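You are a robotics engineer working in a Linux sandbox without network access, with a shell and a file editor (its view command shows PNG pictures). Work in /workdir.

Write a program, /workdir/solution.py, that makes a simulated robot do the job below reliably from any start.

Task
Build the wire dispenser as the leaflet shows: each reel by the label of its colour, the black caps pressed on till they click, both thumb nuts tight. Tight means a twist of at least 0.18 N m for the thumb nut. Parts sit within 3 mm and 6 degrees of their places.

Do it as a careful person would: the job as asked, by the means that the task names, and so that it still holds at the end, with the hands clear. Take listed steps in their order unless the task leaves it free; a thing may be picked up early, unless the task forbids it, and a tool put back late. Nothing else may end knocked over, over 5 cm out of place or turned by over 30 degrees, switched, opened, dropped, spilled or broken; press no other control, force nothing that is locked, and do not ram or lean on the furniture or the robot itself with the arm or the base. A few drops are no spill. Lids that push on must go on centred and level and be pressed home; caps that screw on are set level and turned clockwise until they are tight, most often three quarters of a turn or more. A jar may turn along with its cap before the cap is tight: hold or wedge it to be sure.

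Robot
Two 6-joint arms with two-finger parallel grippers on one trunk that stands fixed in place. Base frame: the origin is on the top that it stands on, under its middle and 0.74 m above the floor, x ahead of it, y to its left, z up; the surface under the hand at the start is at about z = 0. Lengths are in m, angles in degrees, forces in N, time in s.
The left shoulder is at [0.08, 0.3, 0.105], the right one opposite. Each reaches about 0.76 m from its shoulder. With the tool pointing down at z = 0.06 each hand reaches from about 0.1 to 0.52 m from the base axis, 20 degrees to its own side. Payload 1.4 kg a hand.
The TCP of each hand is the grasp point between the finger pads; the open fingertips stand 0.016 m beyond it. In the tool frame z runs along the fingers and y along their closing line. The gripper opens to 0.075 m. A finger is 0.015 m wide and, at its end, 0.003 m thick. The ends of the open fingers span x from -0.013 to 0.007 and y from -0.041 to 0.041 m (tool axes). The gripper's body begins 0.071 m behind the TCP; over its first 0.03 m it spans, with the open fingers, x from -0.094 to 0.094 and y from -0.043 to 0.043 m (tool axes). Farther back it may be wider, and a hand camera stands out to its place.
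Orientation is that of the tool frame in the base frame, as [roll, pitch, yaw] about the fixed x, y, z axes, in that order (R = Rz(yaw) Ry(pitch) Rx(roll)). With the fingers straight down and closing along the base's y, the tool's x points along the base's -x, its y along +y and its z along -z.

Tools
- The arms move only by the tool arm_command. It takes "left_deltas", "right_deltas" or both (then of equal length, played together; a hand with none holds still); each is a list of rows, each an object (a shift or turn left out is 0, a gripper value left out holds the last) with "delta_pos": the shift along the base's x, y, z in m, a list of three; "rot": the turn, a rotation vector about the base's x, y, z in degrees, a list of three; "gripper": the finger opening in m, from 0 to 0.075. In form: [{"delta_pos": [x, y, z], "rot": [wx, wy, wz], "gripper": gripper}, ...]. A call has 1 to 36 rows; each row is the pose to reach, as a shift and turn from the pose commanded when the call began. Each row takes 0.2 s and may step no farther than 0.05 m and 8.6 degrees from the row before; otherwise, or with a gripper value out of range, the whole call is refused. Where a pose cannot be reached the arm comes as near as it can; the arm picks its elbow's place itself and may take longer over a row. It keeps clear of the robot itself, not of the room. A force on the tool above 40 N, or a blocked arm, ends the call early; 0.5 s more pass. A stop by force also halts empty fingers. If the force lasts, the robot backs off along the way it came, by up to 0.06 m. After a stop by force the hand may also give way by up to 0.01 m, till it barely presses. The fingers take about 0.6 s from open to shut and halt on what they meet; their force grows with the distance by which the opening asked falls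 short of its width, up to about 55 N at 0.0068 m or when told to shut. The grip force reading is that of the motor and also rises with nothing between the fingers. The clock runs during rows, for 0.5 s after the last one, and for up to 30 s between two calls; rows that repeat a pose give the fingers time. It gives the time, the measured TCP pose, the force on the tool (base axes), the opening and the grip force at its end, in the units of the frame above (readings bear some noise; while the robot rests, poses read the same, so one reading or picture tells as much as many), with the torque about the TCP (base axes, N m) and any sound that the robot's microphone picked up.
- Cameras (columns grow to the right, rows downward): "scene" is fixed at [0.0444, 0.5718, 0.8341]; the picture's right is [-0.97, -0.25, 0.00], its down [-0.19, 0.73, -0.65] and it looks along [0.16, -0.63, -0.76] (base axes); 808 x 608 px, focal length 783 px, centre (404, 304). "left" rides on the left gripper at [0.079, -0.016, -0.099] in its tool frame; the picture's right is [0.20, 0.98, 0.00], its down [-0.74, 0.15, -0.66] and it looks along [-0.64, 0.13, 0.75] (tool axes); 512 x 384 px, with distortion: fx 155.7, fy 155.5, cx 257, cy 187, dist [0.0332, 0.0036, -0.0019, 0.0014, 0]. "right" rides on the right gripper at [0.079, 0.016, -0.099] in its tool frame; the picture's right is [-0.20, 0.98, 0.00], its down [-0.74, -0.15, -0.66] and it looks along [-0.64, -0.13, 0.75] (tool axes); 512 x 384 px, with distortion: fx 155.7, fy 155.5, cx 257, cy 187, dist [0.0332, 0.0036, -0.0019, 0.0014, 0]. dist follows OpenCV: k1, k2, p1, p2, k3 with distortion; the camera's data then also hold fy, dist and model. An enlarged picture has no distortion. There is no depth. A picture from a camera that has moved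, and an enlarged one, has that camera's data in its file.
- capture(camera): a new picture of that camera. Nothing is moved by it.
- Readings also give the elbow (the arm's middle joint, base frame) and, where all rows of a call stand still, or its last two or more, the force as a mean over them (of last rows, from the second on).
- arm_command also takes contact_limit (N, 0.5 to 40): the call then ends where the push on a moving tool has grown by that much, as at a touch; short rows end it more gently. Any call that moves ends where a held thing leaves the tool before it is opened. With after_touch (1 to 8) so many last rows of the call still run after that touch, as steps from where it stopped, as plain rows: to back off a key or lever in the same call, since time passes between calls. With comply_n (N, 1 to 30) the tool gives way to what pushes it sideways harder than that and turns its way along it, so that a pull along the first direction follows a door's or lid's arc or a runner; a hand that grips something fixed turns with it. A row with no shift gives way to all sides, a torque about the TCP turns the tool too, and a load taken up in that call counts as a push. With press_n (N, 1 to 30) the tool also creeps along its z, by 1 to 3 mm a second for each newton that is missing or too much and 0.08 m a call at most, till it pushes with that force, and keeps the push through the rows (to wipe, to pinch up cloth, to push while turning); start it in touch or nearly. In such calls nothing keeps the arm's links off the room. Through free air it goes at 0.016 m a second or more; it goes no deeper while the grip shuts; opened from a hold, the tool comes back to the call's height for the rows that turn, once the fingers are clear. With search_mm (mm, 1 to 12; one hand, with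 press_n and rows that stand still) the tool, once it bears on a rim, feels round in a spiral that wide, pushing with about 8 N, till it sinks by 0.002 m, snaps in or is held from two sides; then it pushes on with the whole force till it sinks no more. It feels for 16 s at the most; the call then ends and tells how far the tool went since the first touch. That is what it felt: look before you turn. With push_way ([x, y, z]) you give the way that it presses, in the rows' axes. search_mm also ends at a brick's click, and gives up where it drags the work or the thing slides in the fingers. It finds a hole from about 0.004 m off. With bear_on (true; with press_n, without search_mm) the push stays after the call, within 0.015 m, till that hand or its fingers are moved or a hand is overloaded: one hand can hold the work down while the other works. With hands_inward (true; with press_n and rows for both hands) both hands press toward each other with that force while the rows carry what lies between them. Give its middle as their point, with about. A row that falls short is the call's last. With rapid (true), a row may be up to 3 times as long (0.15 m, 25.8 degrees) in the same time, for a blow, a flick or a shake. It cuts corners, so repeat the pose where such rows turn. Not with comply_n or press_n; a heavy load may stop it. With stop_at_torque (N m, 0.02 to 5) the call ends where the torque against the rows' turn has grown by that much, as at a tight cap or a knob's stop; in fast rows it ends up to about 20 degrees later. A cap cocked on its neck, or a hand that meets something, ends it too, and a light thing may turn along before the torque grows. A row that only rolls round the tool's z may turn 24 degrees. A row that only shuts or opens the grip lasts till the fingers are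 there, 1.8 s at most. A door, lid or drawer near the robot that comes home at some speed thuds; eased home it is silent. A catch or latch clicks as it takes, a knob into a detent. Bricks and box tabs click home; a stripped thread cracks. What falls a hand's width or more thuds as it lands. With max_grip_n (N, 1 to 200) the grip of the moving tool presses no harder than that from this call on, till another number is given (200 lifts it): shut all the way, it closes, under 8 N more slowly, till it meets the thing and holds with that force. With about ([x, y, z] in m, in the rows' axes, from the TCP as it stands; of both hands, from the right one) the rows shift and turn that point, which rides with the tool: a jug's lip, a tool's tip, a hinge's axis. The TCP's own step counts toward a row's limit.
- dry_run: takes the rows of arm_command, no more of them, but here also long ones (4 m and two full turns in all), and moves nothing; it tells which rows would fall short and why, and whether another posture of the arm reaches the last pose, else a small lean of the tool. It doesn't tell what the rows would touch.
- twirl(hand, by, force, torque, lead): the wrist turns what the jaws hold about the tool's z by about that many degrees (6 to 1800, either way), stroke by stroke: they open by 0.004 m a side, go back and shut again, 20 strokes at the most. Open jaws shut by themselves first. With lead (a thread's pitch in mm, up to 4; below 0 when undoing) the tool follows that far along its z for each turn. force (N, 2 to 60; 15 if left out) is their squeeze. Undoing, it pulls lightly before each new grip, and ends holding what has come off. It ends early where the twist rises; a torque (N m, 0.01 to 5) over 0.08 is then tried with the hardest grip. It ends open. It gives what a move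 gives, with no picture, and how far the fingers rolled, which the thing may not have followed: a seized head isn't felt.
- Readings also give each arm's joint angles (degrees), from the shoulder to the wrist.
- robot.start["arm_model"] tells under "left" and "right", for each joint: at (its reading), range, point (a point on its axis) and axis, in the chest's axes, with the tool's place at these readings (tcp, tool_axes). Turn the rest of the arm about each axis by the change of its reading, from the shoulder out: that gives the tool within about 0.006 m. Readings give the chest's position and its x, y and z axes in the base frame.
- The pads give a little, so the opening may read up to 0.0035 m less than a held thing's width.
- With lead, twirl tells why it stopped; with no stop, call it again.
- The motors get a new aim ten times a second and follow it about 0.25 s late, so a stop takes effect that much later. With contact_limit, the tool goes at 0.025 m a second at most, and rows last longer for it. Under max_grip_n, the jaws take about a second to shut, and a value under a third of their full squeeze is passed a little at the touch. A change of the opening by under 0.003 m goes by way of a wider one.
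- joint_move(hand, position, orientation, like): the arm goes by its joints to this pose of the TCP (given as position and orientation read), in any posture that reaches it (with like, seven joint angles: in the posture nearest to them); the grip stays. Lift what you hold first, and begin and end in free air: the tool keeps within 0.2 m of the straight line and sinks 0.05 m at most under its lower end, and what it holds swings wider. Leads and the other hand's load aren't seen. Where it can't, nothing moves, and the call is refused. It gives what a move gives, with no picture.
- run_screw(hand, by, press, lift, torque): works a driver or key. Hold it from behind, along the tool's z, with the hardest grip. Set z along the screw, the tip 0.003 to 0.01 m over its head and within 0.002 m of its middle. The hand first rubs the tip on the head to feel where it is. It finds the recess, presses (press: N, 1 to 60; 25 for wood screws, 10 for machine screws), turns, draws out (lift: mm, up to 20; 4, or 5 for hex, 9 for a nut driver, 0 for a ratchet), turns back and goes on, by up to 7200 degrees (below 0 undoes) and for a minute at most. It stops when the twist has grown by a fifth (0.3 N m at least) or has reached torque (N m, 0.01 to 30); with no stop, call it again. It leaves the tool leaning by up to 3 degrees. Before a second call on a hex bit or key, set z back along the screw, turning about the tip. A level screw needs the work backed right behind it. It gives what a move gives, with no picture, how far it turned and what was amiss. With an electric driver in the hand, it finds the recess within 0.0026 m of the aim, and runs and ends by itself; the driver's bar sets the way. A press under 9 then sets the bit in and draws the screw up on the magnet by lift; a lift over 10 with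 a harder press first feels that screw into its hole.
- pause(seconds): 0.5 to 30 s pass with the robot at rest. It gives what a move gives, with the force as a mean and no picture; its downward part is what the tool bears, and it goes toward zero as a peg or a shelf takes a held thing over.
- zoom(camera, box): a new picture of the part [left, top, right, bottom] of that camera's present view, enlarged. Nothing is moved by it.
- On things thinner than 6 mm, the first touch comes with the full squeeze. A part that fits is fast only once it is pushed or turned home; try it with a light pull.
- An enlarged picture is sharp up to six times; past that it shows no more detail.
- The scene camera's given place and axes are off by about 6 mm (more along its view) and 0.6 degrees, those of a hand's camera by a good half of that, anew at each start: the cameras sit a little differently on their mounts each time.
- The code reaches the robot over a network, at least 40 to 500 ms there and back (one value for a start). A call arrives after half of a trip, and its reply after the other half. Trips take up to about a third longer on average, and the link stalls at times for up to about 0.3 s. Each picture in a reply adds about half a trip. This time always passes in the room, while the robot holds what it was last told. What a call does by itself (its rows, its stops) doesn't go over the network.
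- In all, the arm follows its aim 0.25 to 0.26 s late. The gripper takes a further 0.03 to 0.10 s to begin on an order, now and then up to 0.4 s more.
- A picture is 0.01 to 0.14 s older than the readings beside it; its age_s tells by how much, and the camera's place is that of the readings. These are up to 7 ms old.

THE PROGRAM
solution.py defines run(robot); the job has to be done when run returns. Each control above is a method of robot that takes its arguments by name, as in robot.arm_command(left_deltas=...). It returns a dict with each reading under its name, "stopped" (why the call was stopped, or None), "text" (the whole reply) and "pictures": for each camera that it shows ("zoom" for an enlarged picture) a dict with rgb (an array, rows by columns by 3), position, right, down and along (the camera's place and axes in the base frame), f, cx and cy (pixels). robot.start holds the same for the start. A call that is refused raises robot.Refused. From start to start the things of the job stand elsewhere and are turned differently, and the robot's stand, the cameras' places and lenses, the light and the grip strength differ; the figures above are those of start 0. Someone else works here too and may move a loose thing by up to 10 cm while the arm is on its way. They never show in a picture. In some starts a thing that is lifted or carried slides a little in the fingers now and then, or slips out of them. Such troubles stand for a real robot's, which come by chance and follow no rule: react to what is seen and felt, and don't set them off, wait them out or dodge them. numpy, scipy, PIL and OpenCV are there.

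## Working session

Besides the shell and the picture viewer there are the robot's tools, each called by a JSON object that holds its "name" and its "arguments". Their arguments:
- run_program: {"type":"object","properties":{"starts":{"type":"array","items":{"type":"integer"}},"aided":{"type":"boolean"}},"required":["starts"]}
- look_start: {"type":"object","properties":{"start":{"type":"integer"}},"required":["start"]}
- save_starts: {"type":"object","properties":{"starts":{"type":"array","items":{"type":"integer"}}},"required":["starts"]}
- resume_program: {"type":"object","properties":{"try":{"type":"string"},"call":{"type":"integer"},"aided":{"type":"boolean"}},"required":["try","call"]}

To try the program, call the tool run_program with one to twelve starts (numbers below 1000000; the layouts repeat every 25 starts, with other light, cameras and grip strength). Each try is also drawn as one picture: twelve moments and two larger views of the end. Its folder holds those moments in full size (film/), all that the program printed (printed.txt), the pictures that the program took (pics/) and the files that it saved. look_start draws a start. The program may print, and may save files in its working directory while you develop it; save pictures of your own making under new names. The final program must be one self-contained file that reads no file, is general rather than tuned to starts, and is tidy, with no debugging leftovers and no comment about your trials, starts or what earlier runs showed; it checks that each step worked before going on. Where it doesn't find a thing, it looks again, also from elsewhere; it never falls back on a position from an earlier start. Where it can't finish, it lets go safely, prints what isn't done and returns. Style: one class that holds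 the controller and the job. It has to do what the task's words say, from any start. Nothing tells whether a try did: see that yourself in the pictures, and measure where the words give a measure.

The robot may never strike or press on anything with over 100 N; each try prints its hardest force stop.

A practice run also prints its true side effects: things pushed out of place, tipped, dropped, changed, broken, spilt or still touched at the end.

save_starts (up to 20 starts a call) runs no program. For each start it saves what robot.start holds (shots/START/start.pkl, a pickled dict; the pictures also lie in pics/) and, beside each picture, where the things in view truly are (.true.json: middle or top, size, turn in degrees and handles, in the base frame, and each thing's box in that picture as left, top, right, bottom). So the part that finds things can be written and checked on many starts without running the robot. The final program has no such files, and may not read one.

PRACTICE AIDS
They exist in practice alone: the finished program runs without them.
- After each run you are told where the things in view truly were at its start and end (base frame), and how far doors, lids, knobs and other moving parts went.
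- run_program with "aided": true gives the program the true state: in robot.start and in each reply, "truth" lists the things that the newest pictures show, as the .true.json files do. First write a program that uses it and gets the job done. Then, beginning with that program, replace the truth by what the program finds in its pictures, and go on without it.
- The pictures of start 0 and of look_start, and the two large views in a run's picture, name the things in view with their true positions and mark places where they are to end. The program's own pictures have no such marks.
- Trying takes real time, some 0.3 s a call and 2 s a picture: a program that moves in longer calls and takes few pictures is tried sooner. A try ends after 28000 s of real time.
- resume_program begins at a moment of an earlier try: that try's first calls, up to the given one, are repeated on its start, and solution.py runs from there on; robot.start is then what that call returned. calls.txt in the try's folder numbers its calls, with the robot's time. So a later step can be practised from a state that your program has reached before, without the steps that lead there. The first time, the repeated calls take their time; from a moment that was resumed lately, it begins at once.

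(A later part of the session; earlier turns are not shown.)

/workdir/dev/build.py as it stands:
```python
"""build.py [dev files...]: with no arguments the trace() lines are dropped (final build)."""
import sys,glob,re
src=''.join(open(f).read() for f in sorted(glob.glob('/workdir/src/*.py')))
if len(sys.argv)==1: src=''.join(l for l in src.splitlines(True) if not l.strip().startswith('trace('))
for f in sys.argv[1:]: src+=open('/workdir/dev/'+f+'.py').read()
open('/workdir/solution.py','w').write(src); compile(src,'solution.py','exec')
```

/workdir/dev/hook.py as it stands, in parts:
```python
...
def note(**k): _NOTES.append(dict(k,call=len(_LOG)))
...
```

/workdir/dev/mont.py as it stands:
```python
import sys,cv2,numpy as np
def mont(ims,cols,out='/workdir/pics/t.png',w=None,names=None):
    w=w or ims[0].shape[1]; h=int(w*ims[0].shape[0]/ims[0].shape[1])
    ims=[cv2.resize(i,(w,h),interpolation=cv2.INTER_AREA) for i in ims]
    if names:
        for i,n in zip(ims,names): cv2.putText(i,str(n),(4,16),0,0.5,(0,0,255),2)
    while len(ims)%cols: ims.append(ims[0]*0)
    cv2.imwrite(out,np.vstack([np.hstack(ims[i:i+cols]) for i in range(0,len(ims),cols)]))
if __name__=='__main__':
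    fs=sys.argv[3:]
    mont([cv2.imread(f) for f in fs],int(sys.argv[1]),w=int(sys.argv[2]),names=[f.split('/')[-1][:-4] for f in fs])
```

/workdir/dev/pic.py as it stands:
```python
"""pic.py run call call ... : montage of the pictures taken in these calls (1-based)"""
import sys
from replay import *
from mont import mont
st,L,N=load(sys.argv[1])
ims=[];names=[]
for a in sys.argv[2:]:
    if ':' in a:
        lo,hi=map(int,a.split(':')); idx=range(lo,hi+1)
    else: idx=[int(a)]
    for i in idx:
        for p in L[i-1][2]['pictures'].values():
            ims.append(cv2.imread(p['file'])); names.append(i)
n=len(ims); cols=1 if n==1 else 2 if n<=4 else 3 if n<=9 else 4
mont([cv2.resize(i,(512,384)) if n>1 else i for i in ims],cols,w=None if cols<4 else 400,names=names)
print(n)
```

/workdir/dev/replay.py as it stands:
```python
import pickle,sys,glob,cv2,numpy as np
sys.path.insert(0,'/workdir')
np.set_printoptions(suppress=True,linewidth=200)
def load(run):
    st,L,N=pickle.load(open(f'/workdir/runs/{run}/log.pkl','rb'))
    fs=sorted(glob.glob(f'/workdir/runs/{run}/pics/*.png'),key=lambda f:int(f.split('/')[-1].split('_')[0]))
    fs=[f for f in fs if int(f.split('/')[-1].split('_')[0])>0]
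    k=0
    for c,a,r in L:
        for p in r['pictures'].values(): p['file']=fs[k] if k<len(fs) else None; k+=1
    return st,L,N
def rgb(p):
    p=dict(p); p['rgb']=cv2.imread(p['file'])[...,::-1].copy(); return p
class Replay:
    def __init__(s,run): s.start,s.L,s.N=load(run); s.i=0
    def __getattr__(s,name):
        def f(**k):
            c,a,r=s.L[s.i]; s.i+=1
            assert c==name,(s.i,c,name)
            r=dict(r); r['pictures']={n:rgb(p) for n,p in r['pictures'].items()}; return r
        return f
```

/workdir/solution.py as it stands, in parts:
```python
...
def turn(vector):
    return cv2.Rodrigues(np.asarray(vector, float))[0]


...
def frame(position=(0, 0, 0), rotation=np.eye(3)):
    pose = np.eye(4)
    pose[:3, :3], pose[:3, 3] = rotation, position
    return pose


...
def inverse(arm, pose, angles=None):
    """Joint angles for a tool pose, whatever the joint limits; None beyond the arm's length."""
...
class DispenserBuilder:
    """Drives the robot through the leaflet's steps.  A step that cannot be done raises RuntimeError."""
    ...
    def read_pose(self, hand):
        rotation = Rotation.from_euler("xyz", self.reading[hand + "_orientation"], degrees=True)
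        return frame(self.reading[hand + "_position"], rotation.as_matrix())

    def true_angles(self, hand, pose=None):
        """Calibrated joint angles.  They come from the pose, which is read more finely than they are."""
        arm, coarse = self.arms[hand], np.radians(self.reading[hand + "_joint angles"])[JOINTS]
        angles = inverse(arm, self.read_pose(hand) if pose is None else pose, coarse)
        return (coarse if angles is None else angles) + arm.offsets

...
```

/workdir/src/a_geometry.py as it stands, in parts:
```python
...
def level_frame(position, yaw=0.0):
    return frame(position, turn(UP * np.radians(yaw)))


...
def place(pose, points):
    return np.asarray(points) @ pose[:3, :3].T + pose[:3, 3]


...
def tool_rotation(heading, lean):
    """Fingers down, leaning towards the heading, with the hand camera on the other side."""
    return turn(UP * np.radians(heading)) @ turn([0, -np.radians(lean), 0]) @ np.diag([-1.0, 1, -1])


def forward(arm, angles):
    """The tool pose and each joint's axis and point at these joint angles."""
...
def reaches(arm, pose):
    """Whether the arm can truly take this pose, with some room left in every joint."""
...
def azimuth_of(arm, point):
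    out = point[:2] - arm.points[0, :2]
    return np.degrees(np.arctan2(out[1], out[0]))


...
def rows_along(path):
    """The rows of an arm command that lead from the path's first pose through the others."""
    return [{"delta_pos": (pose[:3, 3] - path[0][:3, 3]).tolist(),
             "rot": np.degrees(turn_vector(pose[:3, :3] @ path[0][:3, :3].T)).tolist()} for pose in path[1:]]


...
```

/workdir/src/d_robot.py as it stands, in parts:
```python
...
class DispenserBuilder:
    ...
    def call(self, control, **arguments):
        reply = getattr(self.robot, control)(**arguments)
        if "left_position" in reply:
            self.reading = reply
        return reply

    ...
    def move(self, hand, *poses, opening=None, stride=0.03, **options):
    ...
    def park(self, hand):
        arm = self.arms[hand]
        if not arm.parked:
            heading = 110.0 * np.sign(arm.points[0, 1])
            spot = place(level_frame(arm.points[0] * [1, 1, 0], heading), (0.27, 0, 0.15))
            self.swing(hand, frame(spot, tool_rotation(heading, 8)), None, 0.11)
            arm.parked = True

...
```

View /workdir/pics/t.png

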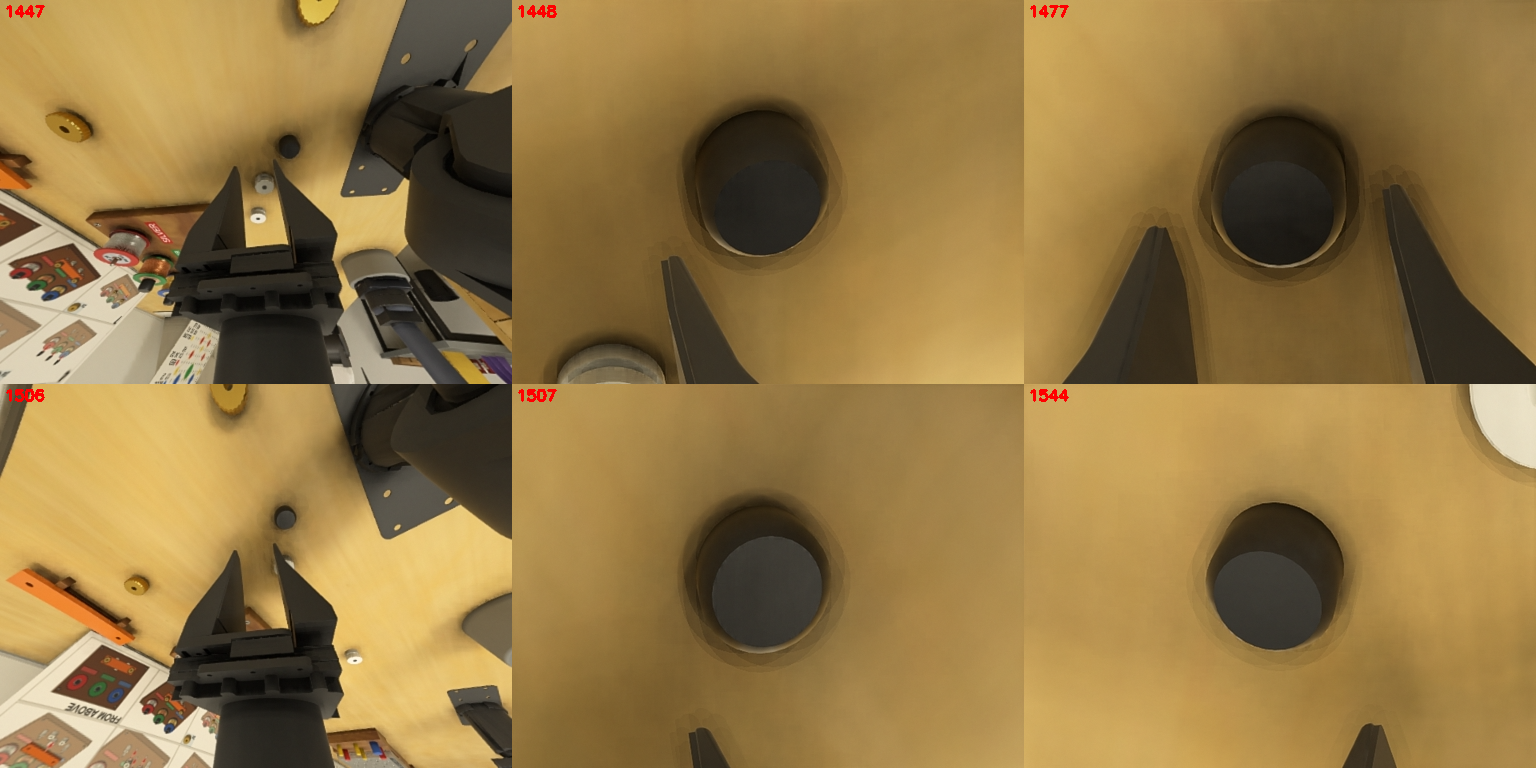

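```bash
cd /workdir
cat > dev/t21.py <<'E'
from replay import *
import solution as S
from scipy.spatial.transform import Rotation as Ro
def track(run,hand):
    st,L,N=load(run)
    class R: start=st
    b=S.DispenserBuilder(R()); arm=b.arms[hand]
    cmd=b.read_pose(hand); out=[]; seg=0
    for i,(c,a,r) in enumerate(L):
        if 'left_position' not in r: continue
        b.reading=r
        q=b.true_angles(hand)
        if c=='arm_command' and hand+'_deltas' in a:
            rows=a[hand+'_deltas']; row=rows[-1]
            if r['stopped'] or 'press_n' in a or 'out of reach' in r['text']:
                seg+=1; cmd=b.read_pose(hand); 
            else:
                cmd=S.frame(cmd[:3,3]+row.get('delta_pos',np.zeros(3)),S.turn(np.radians(row.get('rot',np.zeros(3))))@cmd[:3,:3])
            qc=S.inverse(arm,cmd,q)
            out.append((i+1,seg,len(rows),r['time'],qc,q,cmd,b.read_pose(hand),'cmd'))
        elif c in('zoom','capture'):
            out.append((i+1,seg,0,r['time'],S.inverse(arm,cmd,q),q,cmd,b.read_pose(hand),'pic'))
    return out
if __name__=='__main__':
    o=track(sys.argv[1],sys.argv[2]); lo,hi=int(sys.argv[3]),int(sys.argv[4])
    for k in range(1,len(o)):
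        i,seg,n,t,qc,q,cmd,m,w=o[k]
        if lo<=i<=hi:
            f=lambda v:' '.join(f'{x:6.2f}' for x in np.degrees(v))
            print(f'{i:4d} {w} n{n:2d} {t:6.1f} dC[{f(qc-o[k-1][4])}] dM[{f(q-o[k-1][5])}] lag[{f(qc-q)}] ',((m-cmd)[:3,3]*1000).round(1))
E
cd dev; python3 t21.py 009_start21 left 76 112; python3 t21.py 009_start21 left 248 300
```

```text
  76 cmd n36  164.3 dC[ 84.44   6.44  -1.97  -3.60  -0.37  -0.18] dM[ 84.05   6.58  -2.74  -3.02  -0.64   0.25] lag[  0.22  -0.02   0.30  -0.67   0.04   0.08]  [-1.9  0.3  1.3]
  77 cmd n22  169.3 dC[ 39.99   4.46  10.77 -14.82  -0.14   0.17] dM[ 40.15   4.29  11.06 -15.13  -0.49   0.05] lag[  0.06   0.14   0.01  -0.35   0.38   0.20]  [-1.4 -0.3  0.9]
  80 cmd n 5  172.0 dC[  0.32   2.47   4.60  -6.83   0.66   0.06] dM[  0.23   2.24   4.65  -6.80   0.31   0.03] lag[  0.15   0.37  -0.04  -0.38   0.74   0.23]  [-1.6 -0.8  1.9]
  82 cmd n 3  173.6 dC[  0.28   0.96   1.58  -2.38   0.37   0.23] dM[  0.17   1.14   1.37  -2.32   0.40  -0.03] lag[  0.26   0.19   0.17  -0.43   0.71   0.50]  [-0.6 -0.1  1.7]
  83 cmd n 1  174.4 dC[  0.12  -0.12   0.36  -0.28  -0.03   0.27] dM[  0.34  -0.20   0.55  -0.25   0.35   0.44] lag[  0.05   0.28  -0.02  -0.46   0.34   0.33]  [-1.7 -0.   1.5]
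  84 cmd n 1  175.3 dC[ -0.22   0.09  -0.19  -0.03  -0.37  -0.16] dM[ -0.15   0.27  -0.16  -0.11   0.00   0.05] lag[ -0.02   0.09  -0.04  -0.38  -0.04   0.12]  [-1.7  0.6  0.4]
  85 cmd n 1  176.2 dC[ -0.06  -0.19  -0.02   0.08  -0.38  -0.21] dM[ -0.05   0.05  -0.05  -0.01  -0.09   0.05] lag[ -0.03  -0.15  -0.02  -0.30  -0.33  -0.14]  [-1.4  1.1 -0.7]
  86 cmd n 1  177.1 dC[ -0.01  -0.24   0.03   0.08  -0.29  -0.26] dM[ -0.07  -0.02  -0.12  -0.16  -0.11  -0.07] lag[  0.02  -0.37   0.13  -0.06  -0.50  -0.33]  [ 0.3  1.3 -1.4]
  87 cmd n 1  178.7 dC[ -0.00   0.00  -0.00   0.00  -0.00   0.00] dM[ -0.08  -0.11   0.11  -0.10  -0.23  -0.28] lag[  0.10  -0.26   0.02   0.04  -0.27  -0.05]  [ 0.2  1.3 -1.3]
  88 cmd n 6  180.6 dC[ -0.07  -2.72  -6.10   9.08   0.04  -0.12] dM[  0.10  -2.53  -6.02   8.65   0.11   0.10] lag[ -0.07  -0.45  -0.07   0.47  -0.34  -0.27]  [ 1.4  0.  -2.7]
  89 cmd n14  184.1 dC[ 13.55  23.09 -42.35  19.68  -1.54 -14.33] dM[ 13.55  22.31 -42.43  20.66  -1.51 -14.09] lag[ -0.07   0.33   0.02  -0.50  -0.37  -0.52]  [-1.8  1.2  2.5]
  93 cmd n 1  185.7 dC[  0.01   1.06   1.15  -2.21   0.00   0.01] dM[ -0.02   1.05   0.91  -1.74  -0.04  -0.02] lag[ -0.04   0.34   0.26  -0.97  -0.32  -0.49]  [-2.6  1.7  3.7]
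  94 cmd n 1  186.6 dC[  0.03  -0.02   0.29  -0.49   0.05   0.03] dM[  0.04   0.20   0.26  -0.67   0.05   0.04] lag[ -0.05   0.13   0.29  -0.79  -0.32  -0.50]  [-1.9  1.3  2.4]
  95 cmd n 1  187.5 dC[ -0.01  -0.21   0.03   0.18  -0.00  -0.01] dM[ -0.04   0.01   0.00  -0.11  -0.03  -0.04] lag[ -0.02  -0.09   0.32  -0.51  -0.29  -0.46]  [-0.7  0.8  0.9]
  96 cmd n 1  188.3 dC[  0.03  -0.22   0.03   0.29   0.03   0.03] dM[ -0.03  -0.16   0.17  -0.10  -0.03  -0.02] lag[  0.04  -0.15   0.18  -0.12  -0.23  -0.41]  [ 0.4  0.6 -0.2]
  97 cmd n 1  189.2 dC[  0.06  -0.06  -0.14   0.38   0.06   0.06] dM[  0.06  -0.02  -0.02   0.03   0.01   0.06] lag[  0.04  -0.19   0.07   0.23  -0.18  -0.42]  [ 1.2 -0.1 -1.1]
 101 cmd n 1  190.9 dC[  0.00  -0.35   0.99  -0.64   0.00   0.00] dM[  0.06  -0.25   1.06  -0.08  -0.01  -0.06] lag[ -0.01  -0.29  -0.00  -0.33  -0.17  -0.35]  [-1.3  0.9 -1.9]
 102 cmd n 1  191.7 dC[ -0.05  -0.10  -0.06  -0.57   0.01   0.07] dM[ -0.16   0.01  -0.35  -0.08  -0.01   0.05] lag[  0.09  -0.41   0.29  -0.82  -0.15  -0.34]  [-1.8  2.  -1.4]
 103 cmd n 1  192.6 dC[  0.10  -0.12   0.29  -0.49   0.02   0.01] dM[  0.16  -0.07   0.27  -0.52   0.01  -0.03] lag[  0.03  -0.47   0.32  -0.80  -0.15  -0.30]  [-1.8  1.5 -1.6]
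 104 cmd n 1  193.4 dC[ -0.06  -0.05   0.02   0.03   0.01   0.04] dM[  0.01   0.04  -0.09   0.05   0.00   0.01] lag[ -0.03  -0.56   0.43  -0.81  -0.14  -0.26]  [-1.7  1.  -1.8]
 105 cmd n 1  194.3 dC[ -0.06  -0.09   0.11  -0.02   0.00   0.04] dM[ -0.03   0.06  -0.05  -0.01  -0.00  -0.03] lag[ -0.06  -0.71   0.58  -0.82  -0.14  -0.19]  [-1.3  0.6 -2.2]
 109 cmd n 1  196.0 dC[ -0.01  -0.14   0.63  -0.49  -0.00  -0.01] dM[ -0.06  -0.05   0.47  -0.42   0.00   0.04] lag[ -0.01  -0.80   0.74  -0.89  -0.14  -0.24]  [-0.9  0.7 -2.2]
 110 cmd n 1  196.9 dC[  0.05  -0.10   0.52  -0.41  -0.01  -0.05] dM[  0.08  -0.32   0.90  -0.58  -0.00  -0.02] lag[ -0.05  -0.58   0.35  -0.71  -0.15  -0.28]  [-1.7  0.8 -2.3]
 111 cmd n 1  197.8 dC[ -0.04   0.20  -0.02  -0.18  -0.00  -0.04] dM[  0.00   0.09  -0.10  -0.02   0.10   0.01] lag[ -0.09  -0.47   0.43  -0.88  -0.25  -0.32]  [-2.   1.  -1.2]
 112 cmd n13  201.0 dC[ -0.04   0.84   9.03  -9.84  -0.10  -0.04] dM[  0.01   0.55   8.78  -9.53  -0.05   0.02] lag[ -0.14  -0.18   0.68  -1.19  -0.30  -0.38]  [-2.   0.6  1.9]
 248 cmd n 7  372.3 dC[ -0.05  -3.61  -8.07  11.98   0.43   0.08] dM[ -0.40  -3.58  -7.54  11.02   0.01  -0.10] lag[  0.35  -0.11  -0.87   1.04   0.28   0.16]  [-0.5  0.6 -4.2]
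 249 cmd n31  379.2 dC[ 56.35  37.00 -56.15  19.31  -1.02 -13.72] dM[ 56.69  36.89 -56.32  20.28  -0.90 -13.14] lag[  0.01  -0.01  -0.70   0.06   0.16  -0.43]  [-2.4  0.5 -2.9]
 253 cmd n 1  380.9 dC[ -0.17   0.70   0.55  -1.25  -0.02  -0.17] dM[ -0.14   0.39   0.38  -0.96  -0.02  -0.14] lag[ -0.02   0.30  -0.52  -0.22   0.16  -0.46]  [-3.   0.5  0. ]
 254 cmd n 1  381.7 dC[ -0.03   0.33   0.15  -0.27   0.00  -0.03] dM[ -0.01   0.14   0.38  -0.62   0.10  -0.01] lag[ -0.04   0.49  -0.75   0.13   0.06  -0.48]  [-2.4  0.4  0.3]
 255 cmd n 1  382.6 dC[ -0.02   0.19  -0.25   0.35  -0.10  -0.02] dM[  0.00   0.30  -0.08  -0.01  -0.00  -0.10] lag[ -0.06   0.38  -0.92   0.49  -0.03  -0.40]  [-1.5  0.1 -1.2]
 256 cmd n 1  383.5 dC[ -0.02  -0.11  -0.16   0.36  -0.09   0.08] dM[  0.02  -0.11   0.17  -0.05  -0.01  -0.08] lag[ -0.10   0.39  -1.24   0.90  -0.11  -0.24]  [-1.  -0.1 -2.6]
 257 cmd n 1  384.3 dC[ -0.04   0.01  -0.33   0.42  -0.08   0.16] dM[  0.01   0.04  -0.42   0.18   0.00   0.11] lag[ -0.14   0.36  -1.14   1.14  -0.20  -0.18]  [ 0.2 -0.8 -2.5]
 261 cmd n 1  386.0 dC[ -0.02  -0.73   2.23  -1.50  -0.00  -0.02] dM[ -0.15  -0.32   1.61  -0.29  -0.18  -0.06] lag[ -0.01  -0.05  -0.52  -0.08  -0.02  -0.15]  [-2.2  1.  -2.4]
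 262 cmd n 1  386.9 dC[  0.13  -0.39   0.59  -1.20   0.18   0.03] dM[  0.09  -0.03   0.24  -0.91   0.08  -0.01] lag[  0.04  -0.41  -0.17  -0.37   0.08  -0.10]  [-2.1  1.1 -3.4]
 263 cmd n 1  387.7 dC[  0.05  -0.35   0.33  -0.28   0.10   0.05] dM[  0.12  -0.04   0.00  -0.16  -0.00   0.02] lag[ -0.03  -0.72   0.16  -0.49   0.18  -0.07]  [-1.8  0.1 -4.2]
 264 cmd n 1  388.6 dC[ -0.07  -0.31   0.32  -0.11   0.10   0.03] dM[ -0.01  -0.44   0.62  -0.49   0.09  -0.00] lag[ -0.09  -0.60  -0.14  -0.12   0.19  -0.04]  [-1.7 -0.5 -4.6]
 265 cmd n 1  389.5 dC[ -0.06   0.13  -0.30   0.37   0.01   0.03] dM[ -0.07  -0.37   0.32  -0.05   0.00   0.03] lag[ -0.09  -0.10  -0.77   0.31   0.20  -0.03]  [-2.1 -0.2 -3.9]
 269 cmd n 1  391.2 dC[  0.00   0.40  -1.01   0.61   0.00   0.00] dM[  0.01   0.04  -0.41  -0.03  -0.01   0.01] lag[ -0.09   0.26  -1.36   0.95   0.21  -0.04]  [-1.7 -0.5 -4.1]
 270 cmd n 1  392.0 dC[ -0.01   0.35  -0.59   0.64   0.01  -0.01] dM[ -0.07   0.08  -0.78   0.41  -0.02  -0.06] lag[ -0.03   0.53  -1.17   1.18   0.23   0.02]  [ 0.1 -1.  -1.5]
 271 cmd n 1  392.9 dC[  0.06   0.26   0.22   0.22   0.02   0.06] dM[  0.12   0.49  -0.41   0.62   0.02   0.02] lag[ -0.09   0.30  -0.54   0.78   0.23   0.06]  [ 0.5 -1.7 -0.4]
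 272 cmd n 1  393.8 dC[ -0.06  -0.23   0.63  -0.40   0.00   0.04] dM[ -0.05  -0.03   0.65  -0.02   0.02   0.05] lag[ -0.10   0.11  -0.56   0.39   0.22   0.05]  [-1.1 -0.9 -1.7]
 273 cmd n 1  394.7 dC[ -0.01  -0.19  -0.04  -0.37  -0.02  -0.01] dM[ -0.13   0.07  -0.36   0.09  -0.11  -0.03] lag[  0.02  -0.15  -0.24  -0.07   0.31   0.07]  [-1.5 -0.  -2. ]
 277 cmd n 1  396.3 dC[  0.02   0.22  -0.33   0.11   0.00   0.02] dM[  0.02   0.03  -0.04   0.02   0.00   0.02] lag[  0.02   0.04  -0.52   0.02   0.31   0.07]  [-2.1  0.3 -1.8]
 278 cmd n 1  397.2 dC[  0.00   0.19  -0.28   0.09   0.00  -0.00] dM[ -0.03  -0.04  -0.06  -0.10  -0.01  -0.03] lag[  0.05   0.28  -0.74   0.20   0.32   0.10]  [-2.   0.5 -1.2]
 279 cmd n 1  398.1 dC[  0.03   0.24  -0.23   0.19   0.01   0.03] dM[  0.05   0.03  -0.02  -0.01   0.01   0.05] lag[  0.03   0.49  -0.95   0.40   0.32   0.08]  [-2.   0.3 -0.6]
 280 cmd n 1  398.9 dC[ -0.02   0.21  -0.20   0.19   0.00  -0.02] dM[  0.07   0.48  -0.62   0.03   0.09  -0.03] lag[ -0.06   0.21  -0.53   0.56   0.23   0.09]  [-0.2 -1.1 -0.9]
 281 cmd n 1  399.8 dC[ -0.09  -0.28   0.42   0.16  -0.09   0.01] dM[ -0.10  -0.11   0.31   0.00   0.01   0.00] lag[ -0.05   0.04  -0.42   0.72   0.13   0.10]  [ 0.9 -1.3 -1.7]
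 285 cmd n 1  401.5 dC[  0.03  -0.30   0.47  -0.17   0.00   0.03] dM[ -0.03  -0.04   0.23   0.21  -0.09  -0.03] lag[  0.01  -0.22  -0.19   0.35   0.23   0.16]  [ 0.4 -0.7 -2.4]
 286 cmd n 1  402.3 dC[  0.06  -0.26   0.22  -0.37   0.10   0.06] dM[  0.14  -0.12   0.37  -0.05   0.11   0.04] lag[ -0.07  -0.36  -0.33   0.03   0.21   0.18]  [-1.6 -0.3 -3.8]
 287 cmd n 1  403.2 dC[ -0.08  -0.14  -0.14  -0.32  -0.01   0.02] dM[ -0.06  -0.10   0.08  -0.18  -0.00   0.04] lag[ -0.10  -0.40  -0.55  -0.11   0.20   0.16]  [-2.9  0.3 -4.9]
 288 cmd n 1  404.1 dC[ -0.03  -0.04  -0.21  -0.14  -0.01  -0.02] dM[ -0.08  -0.30  -0.05  -0.35  -0.02   0.02] lag[ -0.04  -0.15  -0.71   0.10   0.20   0.11]  [-2.5  0.4 -3.9]
 289 cmd n 1  404.9 dC[  0.05   0.25  -0.16   0.21   0.00  -0.05] dM[  0.09   0.22  -0.53   0.21  -0.01  -0.10] lag[ -0.09  -0.12  -0.34   0.11   0.22   0.17]  [-1.4 -0.6 -2.3]
 293 cmd n 1  406.6 dC[  0.05  -0.48   1.04  -0.56   0.01   0.05] dM[  0.10  -0.26   1.16  -0.30   0.03   0.10] lag[ -0.14  -0.34  -0.47  -0.15   0.20   0.12]  [-3.  -0.1 -4.1]
 294 cmd n 1  407.5 dC[ -0.05  -0.21  -0.13  -0.26  -0.02  -0.05] dM[ -0.16  -0.35   0.20  -0.45  -0.02  -0.06] lag[ -0.03  -0.19  -0.80   0.03   0.20   0.13]  [-3.   0.8 -4.6]
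 295 cmd n 1  408.4 dC[  0.11   0.14  -0.33   0.19   0.00   0.01] dM[  0.00  -0.06  -0.21  -0.23  -0.01   0.00] lag[  0.08   0.00  -0.92   0.46   0.21   0.13]  [-1.4  0.8 -3.9]
 296 cmd n 1  409.2 dC[  0.11   0.19  -0.11   0.42   0.01   0.01] dM[  0.00   0.19  -0.50   0.21  -0.00   0.00] lag[  0.18   0.00  -0.53   0.67   0.23   0.13]  [ 1.   0.3 -2.4]
 297 cmd n 1  410.1 dC[  0.11  -0.00   0.39   0.21   0.01   0.00] dM[  0.11  -0.08   0.49  -0.02   0.01   0.01] lag[  0.18   0.08  -0.63   0.90   0.23   0.13]  [ 1.5  0.  -2.3]
 298 cmd n 1  411.0 dC[ -0.00   0.05   0.39  -0.24   0.00  -0.00] dM[ -0.08  -0.07   0.55   0.13  -0.09  -0.08] lag[  0.26   0.20  -0.79   0.53   0.33   0.21]  [-0.2  1.3 -2. ]
 299 cmd n 1  411.9 dC[  0.08   0.11   0.21  -0.72   0.10   0.08] dM[  0.18   0.11  -0.09  -0.02   0.11   0.08] lag[  0.16   0.20  -0.49  -0.17   0.32   0.21]  [-2.1  1.5 -0.6]
 300 cmd n 1  412.7 dC[ -0.10  -0.02   0.67  -1.05  -0.01  -0.00] dM[ -0.09   0.15   0.62  -0.97  -0.00   0.01] lag[  0.15   0.02  -0.43  -0.25   0.31   0.20]  [-2.3  1.6 -1.5]
```

```bash
cd /workdir; cat > dev/probe3.py <<'E'

def _probe(self):
    rng=np.random.default_rng(int(self.robot.start['pictures']['scene']['rgb'].sum())%100000)
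    hand='right'; arm=self.arms[hand]
    def pose_at(r,az,z,swing,lean): return frame(place(level_frame(arm.points[0]*[1,1,0],az),(r,0,z)),tool_rotation(az+swing,lean))
    def send(cmd,qs):
        path=[forward(arm,q)[0] for q in [cmd]+list(qs)]
        return self.call('arm_command',right_deltas=rows_along(path))
    W=np.radians([.1,.3,.3,.6,.5,1.1])
    for r,lean in ((.42,12),(.28,0)):
        self.move(hand,pose_at(r,5,.11,0,lean))
        q0=self.true_angles(hand); cmd=q0.copy()
        for k in range(24):
            new=q0+np.radians(rng.uniform(-1,1,6)*[.4,.8,1,1.5,1.2,2])
            note(what='step',r=r,cmd=new-q0)
            send(cmd,[new]); cmd=new
            self.call('pause',seconds=0.5); self.call('pause',seconds=1)
        for k in range(24):
            new=q0+np.radians(rng.uniform(-1,1,6)*[.4,.8,1,1.5,1.2,2])
            amp=np.radians([.25,.6,.7,1.2,1.,1.8])*(1,1.6)[k%2]*[1,1,1,-1,1,1]
            n=(8,12)[k//2%2]
            note(what='dither',r=r,cmd=new-q0,n=n,amp=k%2)
            send(cmd,[new+amp*(1-j/n)*(-1)**j for j in range(n) for _ in range(1+(k//4%2))]+[new,new]); cmd=new
            self.call('pause',seconds=1)
    self.move(hand,pose_at(.32,10,.12,0,0))
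    self.park('left')
    for k in range(450):
        z=rng.choice([.018,.018,.04,.07,.12,.16]); lean=rng.uniform(-32,30); swing=rng.uniform(-110,110)
        if k%3:
            az=rng.uniform(-70,100); r0=.26 if az<60 else .2
            poses=[pose_at(r,az,z,swing,lean) for r in np.linspace(r0,.05,32)]
        else:
            y=rng.uniform(-.2,.25); lean=rng.uniform(-10,35); az=azimuth_of(arm,np.array([.12,y]))
            poses=[frame((x,y,z),tool_rotation(az+swing,lean)) for x in np.linspace(.27,.04,32)]
        qa=self.true_angles(hand); qb=inverse(arm,poses[0])
        if qb is None or not reaches(arm,poses[0]): continue
        pre=[forward(arm,qa+s*(qb-qa))[0] for s in (0,.25,.5,.75)]
        note(what='ray',poses=poses)
        try: self.call('dry_run',right_deltas=rows_along(pre+poses))
        except self.robot.Refused as e: _NOTES.pop()
DispenserBuilder.build=_probe
E
python3 dev/build.py hook probe3
```

```text
(no output)
```

{"name": "run_program", "arguments": {"starts": [0,21,8,7], "aided": true}}

```text
start 0: the program ran to its end; ended at 588 s after 596 calls; force stops 0; side effects: none; picture: runs/010_start0/film.png
truly, at the start (base frame, m): felt washer middle [0.466, 0.155, 0.004], turned -157.0 degrees; blue wire reel middle [0.267, 0.217, 0.015], turned 129.0 degrees; nylon roller middle [0.388, -0.392, 0.007], turned -22.0 degrees; felt washer middle [0.218, -0.037, 0.004], turned 135.0 degrees; green wire reel middle [0.56, 0.213, 0.015], turned 170.0 degrees; nylon roller middle [0.22, -0.183, 0.007], turned 6.0 degrees; felt washer middle [0.112, 0.179, 0.004], turned 54.0 degrees; red wire reel middle [0.132, -0.039, 0.015], turned -136.0 degrees; nylon roller middle [0.478, -0.222, 0.007], turned 95.0 degrees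; roller guard middle [0.47, -0.335, 0.015], turned -90.0 degrees; spindle cap middle [0.232, -0.297, 0.008], turned -21.0 degrees; spindle cap middle [0.388, -0.24, 0.008], turned -2.0 degrees; spindle cap middle [0.401, -0.31, 0.008], turned 95.0 degrees; thumb nut middle [0.352, -0.328, 0.007], turned -94.0 degrees; thumb nut middle [0.332, -0.376, 0.007], turned 35.0 degrees; yellow jig peg middle [0.405, 0.391, 0.027], turned 90.0 degrees
truly, at the end (base frame, m): felt washer middle [0.466, 0.155, 0.004], turned -157.0 degrees; blue wire reel middle [0.267, 0.217, 0.015], turned 129.0 degrees; nylon roller middle [0.388, -0.392, 0.007], turned -22.0 degrees; felt washer middle [0.218, -0.037, 0.004], turned 135.0 degrees; green wire reel middle [0.56, 0.213, 0.015], turned 170.0 degrees; nylon roller middle [0.22, -0.183, 0.007], turned 6.0 degrees; felt washer middle [0.112, 0.179, 0.004], turned 54.0 degrees; red wire reel middle [0.132, -0.039, 0.015], turned -136.0 degrees; nylon roller middle [0.478, -0.222, 0.007], turned 95.0 degrees; roller guard middle [0.47, -0.335, 0.015], turned -90.0 degrees; spindle cap middle [0.232, -0.297, 0.008], turned -21.0 degrees; spindle cap middle [0.388, -0.24, 0.008], turned -2.0 degrees; spindle cap middle [0.401, -0.31, 0.008], turned 95.0 degrees; thumb nut middle [0.352, -0.328, 0.007], turned -94.0 degrees; thumb nut middle [0.332, -0.376, 0.007], turned 35.0 degrees; wooden rest middle [0.47, -0.335, 0.006], turned -90.0 degrees
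cpu 12
............................................................................................................................................................................................................................................................................................................................................................................................................................................................................................................................................................................................................................................................................................................................................................................................................................................................................................................................................................................................................................................................................................................................................................................................................................................................................................................................................................................................................................................................................................................................................................

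start 21: the program ran to its end; ended at 530 s after 593 calls; force stops 0; side effects: none; picture: runs/010_start21/film.png
truly, at the start (base frame, m): felt washer middle [0.338, 0.292, 0.004], turned 40.0 degrees; blue wire reel middle [0.286, 0.412, 0.015], turned 167.0 degrees; nylon roller middle [0.6, -0.27, 0.007], turned -102.0 degrees; felt washer middle [0.359, 0.218, 0.004], turned 104.0 degrees; green wire reel middle [0.409, 0.392, 0.015], turned 158.0 degrees; nylon roller middle [0.208, -0.062, 0.007], turned -45.0 degrees; felt washer middle [0.476, 0.247, 0.004], turned -79.0 degrees; red wire reel middle [0.254, 0.209, 0.015], turned 9.0 degrees; nylon roller middle [0.315, -0.311, 0.007], turned 138.0 degrees; roller guard middle [0.455, -0.222, 0.015], turned -86.0 degrees; spindle cap middle [0.257, -0.126, 0.008], turned 1.0 degrees; spindle cap middle [0.391, -0.231, 0.008], turned -104.0 degrees; spindle cap middle [0.333, -0.149, 0.008], turned 80.0 degrees; thumb nut middle [0.198, -0.286, 0.007], turned -145.0 degrees; thumb nut middle [0.439, -0.341, 0.007], turned -141.0 degrees; wooden rest middle [0.455, -0.222, 0.006], turned -86.0 degrees
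truly, at the end (base frame, m): felt washer middle [0.338, 0.292, 0.004], turned 40.0 degrees; blue wire reel middle [0.286, 0.412, 0.015], turned 167.0 degrees; nylon roller middle [0.6, -0.27, 0.007], turned -102.0 degrees; felt washer middle [0.359, 0.218, 0.004], turned 104.0 degrees; green wire reel middle [0.409, 0.392, 0.015], turned 158.0 degrees; nylon roller middle [0.208, -0.062, 0.007], turned -45.0 degrees; felt washer middle [0.476, 0.247, 0.004], turned -79.0 degrees; red wire reel middle [0.254, 0.209, 0.015], turned 9.0 degrees; nylon roller middle [0.315, -0.311, 0.007], turned 138.0 degrees; roller guard middle [0.455, -0.222, 0.015], turned -86.0 degrees; spindle cap middle [0.257, -0.126, 0.008], turned 1.0 degrees; spindle cap middle [0.391, -0.231, 0.008], turned -104.0 degrees; spindle cap middle [0.333, -0.149, 0.008], turned 80.0 degrees; thumb nut middle [0.198, -0.286, 0.007], turned -145.0 degrees; thumb nut middle [0.439, -0.341, 0.007], turned -141.0 degrees; wooden rest middle [0.455, -0.222, 0.006], turned -86.0 degrees
cpu 12
.........................................................................................................................................................................................................................................................................................................................................................................................................................................................................................................................................................................................................................................................................................................................................................................................................................................................................................................................................................................................................................................................................................................................................................................................................................................................................................................................................................................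...................................................................................................................................................................................

start 8: the program ran to its end; ended at 539 s after 608 calls; force stops 0; side effects: none; picture: runs/010_start8/film.png
truly, at the start (base frame, m): felt washer middle [0.23, 0.237, 0.004], turned -163.0 degrees; blue wire reel middle [0.346, 0.161, 0.015], turned 137.0 degrees; nylon roller middle [0.214, -0.181, 0.007], turned 136.0 degrees; felt washer middle [0.264, 0.102, 0.004], turned -26.0 degrees; green wire reel middle [0.488, 0.175, 0.015], turned 22.0 degrees; nylon roller middle [0.199, -0.243, 0.007], turned 178.0 degrees; felt washer middle [0.415, 0.314, 0.004], turned 11.0 degrees; red wire reel middle [0.132, 0.097, 0.015], turned -141.0 degrees; nylon roller middle [0.2, -0.011, 0.007], turned -30.0 degrees; roller guard middle [0.485, -0.352, 0.015], turned -100.0 degrees; spindle cap middle [0.168, -0.291, 0.008], turned 9.0 degrees; spindle cap middle [0.285, -0.238, 0.008], turned -25.0 degrees; spindle cap middle [0.353, -0.285, 0.008], turned 31.0 degrees; thumb nut middle [0.379, -0.333, 0.007], turned 130.0 degrees; yellow jig peg middle [0.405, 0.391, 0.027], turned 90.0 degrees; yellow jig peg middle [0.355, 0.391, 0.027], turned 90.0 degrees
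truly, at the end (base frame, m): felt washer middle [0.23, 0.237, 0.004], turned -163.0 degrees; blue wire reel middle [0.346, 0.161, 0.015], turned 137.0 degrees; nylon roller middle [0.214, -0.181, 0.007], turned 136.0 degrees; felt washer middle [0.264, 0.102, 0.004], turned -26.0 degrees; green wire reel middle [0.488, 0.175, 0.015], turned 22.0 degrees; nylon roller middle [0.199, -0.243, 0.007], turned 178.0 degrees; felt washer middle [0.415, 0.314, 0.004], turned 11.0 degrees; red wire reel middle [0.132, 0.097, 0.015], turned -141.0 degrees; nylon roller middle [0.2, -0.011, 0.007], turned -30.0 degrees; roller guard middle [0.485, -0.352, 0.015], turned -100.0 degrees; spindle cap middle [0.168, -0.291, 0.008], turned 9.0 degrees; spindle cap middle [0.285, -0.238, 0.008], turned -25.0 degrees; spindle cap middle [0.353, -0.285, 0.008], turned 31.0 degrees; thumb nut middle [0.153, -0.39, 0.007], turned 93.0 degrees; thumb nut middle [0.379, -0.333, 0.007], turned 130.0 degrees; wooden rest middle [0.485, -0.352, 0.006], turned -100.0 degrees
cpu 12
..........................................................................................................................................................................................................................................................................................................................................................................................................................................................................................................................................................................................................................................................................................................................................................................................................................................................................................................................................................................................................................................................................................................................................................................................................................................................................................................................................................................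..................................................................................................................................................................................

start 7: the program ran to its end; ended at 550 s after 608 calls; force stops 0; side effects: none; picture: runs/010_start7/film.png
truly, at the start (base frame, m): felt washer middle [0.191, -0.225, 0.004], turned 109.0 degrees; blue wire reel middle [0.372, 0.11, 0.015], turned 57.0 degrees; nylon roller middle [0.152, -0.346, 0.007], turned -174.0 degrees; felt washer middle [0.176, -0.107, 0.004], turned 60.0 degrees; green wire reel middle [0.632, 0.131, 0.015], turned -122.0 degrees; nylon roller middle [0.235, -0.52, 0.007], turned -159.0 degrees; felt washer middle [0.418, 0.005, 0.004], turned -138.0 degrees; red wire reel middle [0.23, 0.157, 0.015], turned 32.0 degrees; nylon roller middle [0.372, -0.52, 0.007], turned -55.0 degrees; roller guard middle [0.464, -0.426, 0.015], turned -97.0 degrees; spindle cap middle [0.269, -0.359, 0.008], turned 101.0 degrees; spindle cap middle [0.383, -0.407, 0.008], turned 54.0 degrees; spindle cap middle [0.371, -0.351, 0.008], turned -117.0 degrees; thumb nut middle [0.292, -0.445, 0.007], turned 42.0 degrees; thumb nut middle [0.38, -0.47, 0.007], turned 158.0 degrees; yellow jig peg middle [0.405, 0.291, 0.027], turned 90.0 degrees
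truly, at the end (base frame, m): felt washer middle [0.191, -0.225, 0.004], turned 109.0 degrees; blue wire reel middle [0.372, 0.11, 0.015], turned 57.0 degrees; felt washer middle [0.176, -0.107, 0.004], turned 60.0 degrees; green wire reel middle [0.632, 0.131, 0.015], turned -122.0 degrees; nylon roller middle [0.235, -0.52, 0.007], turned -159.0 degrees; felt washer middle [0.418, 0.005, 0.004], turned -138.0 degrees; red wire reel middle [0.23, 0.157, 0.015], turned 32.0 degrees; nylon roller middle [0.372, -0.52, 0.007], turned -55.0 degrees; roller guard middle [0.464, -0.426, 0.015], turned -97.0 degrees; spindle cap middle [0.269, -0.359, 0.008], turned 101.0 degrees; spindle cap middle [0.383, -0.407, 0.008], turned 54.0 degrees; spindle cap middle [0.371, -0.351, 0.008], turned -117.0 degrees; thumb nut middle [0.292, -0.445, 0.007], turned 42.0 degrees; thumb nut middle [0.38, -0.47, 0.007], turned 158.0 degrees; wooden rest middle [0.464, -0.426, 0.006], turned -97.0 degrees; leaflet middle [0.614, -0.152, 0.133], turned -91.0 degrees
cpu 12
..............................................................................................................................................................................................................................................................................................................................................................................................................................................................................................................................................................................................................................................................................................................................................................................................................................................................................................................................................................................................................................................................................................................................................................................................................................................................................................................................................................................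..............................................................................................................................................................................
```

```bash
cd /workdir; cat > dev/t22.py <<'E'
from replay import *
import solution as S
f=lambda v:' '.join(f'{x:5.2f}' for x in np.degrees(v))
for run in sys.argv[1:]:
    st,L,N=load(run)
    class R: start=st
    b=S.DispenserBuilder(R()); arm=b.arms['right']
    def q(i): b.reading=L[i][2]; return b.true_angles('right'),np.radians(L[i][2]['right_joint angles'])[S.JOINTS],b.read_pose('right')
    for r in (.42,.28):
        ns=[n for n in N if n.get('r')==r]
        q0=q(ns[0]['call']-1)[0]
        P=lambda qq:S.place(S.forward(arm,qq)[0],S.FINGERTIP)
        st_=[n for n in ns if n['what']=='step']
        E=np.array([[ (S.place(q(n['call']+k)[2],S.FINGERTIP)-P(q0+n['cmd']))*1000 for k in range(3)] for n in st_])
        print(run,r,'step: sd of (meas-cmd) at 0,.5,1.5s',E.std(0).round(2).tolist(),'change',np.sqrt((np.diff(E,axis=1)**2).mean(0)).round(2).tolist())
        if run==sys.argv[1] and r==.42:
            prev=0*q0
            for n in st_[:14]:
                print('   dC',f(n['cmd']-prev),' lag',' | '.join(f(q0+n['cmd']-q(n['call']+k)[1]) for k in range(3))); prev=n['cmd']
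        d=[n for n in ns if n['what']=='dither']
        E=np.array([[ (S.place(q(n['call']+k)[2],S.FINGERTIP)-P(q0+n['cmd']))*1000 for k in range(2)] for n in d])
        J=np.array([np.degrees(q0+n['cmd']-q(n['call']+1)[1]) for n in d])
        print('   dither all',E.mean(0).round(2).tolist(),E.std(0).round(2).tolist(),J.std(0).round(2))
        for g in range(8):
            idx=np.arange(g,24,8)
            print('     amp',g%2,'n',(8,12)[g//2%2],'slow',g//4%2,E[idx,1].mean(0).round(2),E[idx,1].std(0,ddof=1).round(2),J[idx].mean(0).round(2)) if run==sys.argv[1] else 0
E
cd dev; python3 t22.py 010_start21 010_start0 010_start7 010_start8
```

```text
010_start21 0.42 step: sd of (meas-cmd) at 0,.5,1.5s [[2.14, 1.37, 1.75], [1.62, 1.16, 1.51], [1.62, 1.17, 1.41]] change [[1.01, 0.41, 0.56], [0.08, 0.06, 0.13]]
   dC -0.36  0.75 -0.83  0.76 -1.16 -0.40  lag -0.10  0.35 -0.39  0.82 -0.97 -0.25 | -0.10  0.25 -0.39  0.82 -0.67  0.15 | -0.10  0.25 -0.29  0.82 -0.67  0.15
   dC  0.34 -0.92  0.06  0.15  1.12 -1.33  lag -0.05 -0.57  0.06  0.77  0.15 -0.48 | -0.05 -0.57  0.06  0.77  0.05 -0.38 | -0.05 -0.47  0.06  0.77  0.05 -0.38
   dC  0.02  0.57  0.08 -1.04  0.11  3.13  lag -0.03  0.00 -0.06 -0.08  0.16  1.25 | -0.03  0.00 -0.06 -0.08  0.06  0.75 | -0.03  0.00 -0.06 -0.08  0.06  0.75
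   dC -0.27  0.34  1.67 -1.06 -0.71 -3.10  lag -0.10  0.14 -0.09 -0.14 -0.55 -0.56 | -0.10  0.24 -0.19  0.16 -0.55 -0.16 | -0.10  0.14 -0.19  0.16 -0.55 -0.16
   dC  0.48 -1.38 -1.67  2.34  1.58  1.07  lag -0.02 -0.14 -0.57  1.30  0.23  0.81 | -0.12 -0.14 -0.47  0.90  0.13  0.81 | -0.12 -0.14 -0.47  0.90  0.13  0.81
   dC  0.02  0.36 -0.26 -0.79 -0.86  1.80  lag -0.20  0.22 -0.62  0.31 -0.63  1.11 | -0.10  0.22 -0.62  0.41 -0.43  0.81 | -0.10  0.22 -0.62  0.41 -0.43  0.81
   dC -0.15  0.64  0.91 -0.10  0.46  0.82  lag -0.26  0.36 -0.31  0.41 -0.18  0.83 | -0.16  0.36 -0.31  0.41 -0.18  0.73 | -0.16  0.26 -0.31  0.41 -0.18  0.73
   dC -0.15 -0.83 -0.01  0.59 -1.31 -1.45  lag -0.11 -0.07 -0.61  0.99 -0.69 -0.33 | -0.21 -0.07 -0.61  0.99 -0.59 -0.23 | -0.21 -0.07 -0.71  0.99 -0.59 -0.23
   dC -0.13  1.03  0.76 -1.34  0.11  1.37  lag -0.14  0.56 -0.35  0.15 -0.47  0.84 | -0.14  0.46 -0.45  0.35 -0.47  0.74 | -0.14  0.46 -0.45  0.35 -0.47  0.74
   dC  0.53 -0.02 -0.72  1.78  1.00 -2.64  lag -0.11  0.14 -0.47  1.33  0.12 -0.60 | -0.11  0.24 -0.47  1.23  0.02 -0.40 | -0.11  0.24 -0.47  1.23  0.02 -0.30
   dC -0.51 -1.11 -0.13 -1.98 -1.06  0.64  lag -0.32 -0.37 -0.10 -0.35 -0.84  0.24 | -0.32 -0.37  0.00 -0.25 -0.84  0.24 | -0.32 -0.37  0.00 -0.25 -0.84  0.24
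   dC  0.07  0.36  0.20  1.63  1.03  1.17  lag -0.15  0.19 -0.49  1.28  0.09  1.11 | -0.15  0.19 -0.49  1.18  0.09  1.01 | -0.15  0.19 -0.49  1.18  0.09  1.01
   dC  0.35  0.83  0.70  0.21  0.72 -1.17  lag -0.10  0.32 -0.19  0.99  0.21 -0.06 | -0.10  0.22 -0.19  0.89  0.11 -0.06 | -0.10  0.22 -0.29  0.89  0.11 -0.06
   dC -0.51 -0.20 -0.48 -0.41 -2.16 -1.00  lag -0.31  0.12 -0.78  0.48 -1.05 -0.46 | -0.31  0.12 -0.68  0.48 -0.85 -0.36 | -0.31  0.12 -0.68  0.48 -0.85 -0.36
   dither all [[1.12, -0.27, -1.91], [1.11, -0.28, -1.86]] [[0.98, 0.49, 0.83], [0.98, 0.49, 0.8]] [0.06 0.12 0.23 0.17 0.11 0.12]
     amp 0 n 8 slow 0 [ 1.34 -0.88 -2.44] [1.1  0.34 0.39] [-0.09 -0.03 -0.51  0.74 -0.41  0.55]
     amp 1 n 8 slow 0 [ 1.22 -0.25 -1.69] [1.59 0.06 0.24] [-0.09  0.16 -0.58  0.79 -0.29  0.39]
     amp 0 n 12 slow 0 [ 1.15 -0.43 -1.66] [1.69 0.3  1.03] [-0.1   0.01 -0.43  0.62 -0.29  0.32]
     amp 1 n 12 slow 0 [ 1.23 -0.22 -1.53] [0.47 0.7  0.86] [-0.15  0.18 -0.55  0.76 -0.37  0.39]
     amp 0 n 8 slow 1 [ 0.92  0.15 -1.03] [1.3  0.48 1.57] [-0.14  0.11 -0.35  0.5  -0.25  0.28]
     amp 1 n 8 slow 1 [ 1.58 -0.23 -2.04] [0.78 0.44 0.27] [-0.12 -0.06 -0.33  0.69 -0.25  0.4 ]
     amp 0 n 12 slow 1 [ 0.79  0.08 -2.41] [0.61 0.38 0.59] [-0.18  0.07 -0.64  0.73 -0.28  0.42]
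     amp 1 n 12 slow 1 [ 0.69 -0.45 -2.12] [1.07 0.68 0.69] [-0.09  0.1  -0.58  0.66 -0.28  0.36]
010_start21 0.28 step: sd of (meas-cmd) at 0,.5,1.5s [[2.04, 1.11, 1.23], [1.36, 0.99, 1.11], [1.33, 1.0, 1.07]] change [[0.9, 0.35, 0.37], [0.1, 0.04, 0.08]]
   dither all [[-0.83, 1.75, 0.13], [-0.79, 1.74, 0.13]] [[0.52, 0.37, 0.38], [0.51, 0.38, 0.39]] [0.07 0.11 0.12 0.11 0.12 0.1 ]
     amp 0 n 8 slow 0 [-0.45  1.69 -0.1 ] [0.3  0.13 0.13] [-0.2   0.14 -0.13  0.06  0.21 -0.1 ]
     amp 1 n 8 slow 0 [-0.47  2.2   0.05] [0.53 0.57 0.08] [-0.15  0.12 -0.09 -0.03  0.38 -0.23]
     amp 0 n 12 slow 0 [-0.75  1.76 -0.25] [0.68 0.11 0.42] [-0.16  0.13 -0.17  0.09  0.2  -0.31]
     amp 1 n 12 slow 0 [-1.01  1.2   0.24] [0.48 0.13 0.36] [-0.08  0.18 -0.13 -0.06  0.2  -0.1 ]
     amp 0 n 8 slow 1 [-0.87  1.56  0.42] [0.71 0.14 0.49] [-0.15  0.2  -0.06 -0.11  0.3  -0.26]
     amp 1 n 8 slow 1 [-1.09  1.99  0.11] [0.74 0.39 0.46] [-0.18  0.15 -0.11 -0.07  0.29 -0.23]
     amp 0 n 12 slow 1 [-0.67  1.65 -0.1 ] [0.27 0.4  0.12] [-0.08  0.15 -0.13  0.01  0.4  -0.19]
     amp 1 n 12 slow 1 [-1.02  1.88  0.67] [0.52 0.29 0.26] [-0.13  0.2  -0.08 -0.16  0.42 -0.17]
010_start0 0.42 step: sd of (meas-cmd) at 0,.5,1.5s [[2.22, 1.53, 1.9], [1.68, 1.38, 1.64], [1.66, 1.39, 1.54]] change [[0.74, 0.44, 0.52], [0.11, 0.07, 0.13]]
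   dither all [[3.64, -2.74, -1.0], [3.61, -2.73, -1.01]] [[1.07, 0.84, 1.3], [1.13, 0.82, 1.38]] [0.1  0.18 0.35 0.17 0.12 0.1 ]
010_start0 0.28 step: sd of (meas-cmd) at 0,.5,1.5s [[2.1, 1.71, 1.13], [1.37, 1.37, 0.87], [1.34, 1.37, 0.83]] change [[0.96, 0.52, 0.38], [0.09, 0.03, 0.08]]
   dither all [[1.05, 2.89, 3.42], [1.09, 2.89, 3.43]] [[0.58, 0.61, 0.5], [0.6, 0.61, 0.46]] [0.11 0.12 0.18 0.13 0.12 0.15]
010_start7 0.42 step: sd of (meas-cmd) at 0,.5,1.5s [[2.3, 1.31, 1.82], [1.81, 1.06, 1.57], [1.78, 1.04, 1.48]] change [[0.65, 0.42, 0.42], [0.07, 0.05, 0.12]]
   dither all [[3.57, -1.2, 1.49], [3.58, -1.2, 1.51]] [[0.98, 0.59, 1.01], [1.0, 0.6, 0.98]] [0.09 0.16 0.36 0.19 0.15 0.16]
010_start7 0.28 step: sd of (meas-cmd) at 0,.5,1.5s [[2.22, 1.93, 1.32], [1.5, 1.64, 1.19], [1.44, 1.64, 1.11]] change [[0.98, 0.48, 0.38], [0.13, 0.07, 0.11]]
   dither all [[-0.75, 1.2, 2.29], [-0.76, 1.18, 2.29]] [[0.76, 0.63, 0.51], [0.78, 0.64, 0.5]] [0.1  0.14 0.19 0.13 0.14 0.14]
010_start8 0.42 step: sd of (meas-cmd) at 0,.5,1.5s [[2.33, 1.47, 1.75], [1.52, 1.25, 1.35], [1.53, 1.25, 1.28]] change [[1.01, 0.45, 0.68], [0.09, 0.04, 0.1]]
   dither all [[2.3, -0.8, 0.13], [2.3, -0.8, 0.16]] [[0.96, 0.46, 1.05], [0.96, 0.46, 1.04]] [0.09 0.13 0.25 0.17 0.12 0.09]
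010_start8 0.28 step: sd of (meas-cmd) at 0,.5,1.5s [[1.68, 1.31, 1.27], [1.25, 1.0, 1.07], [1.23, 1.0, 1.03]] change [[0.65, 0.44, 0.29], [0.1, 0.04, 0.08]]
   dither all [[-1.27, -1.2, 1.64], [-1.22, -1.2, 1.67]] [[0.43, 0.46, 0.44], [0.43, 0.47, 0.45]] [0.08 0.11 0.12 0.09 0.12 0.08]
```

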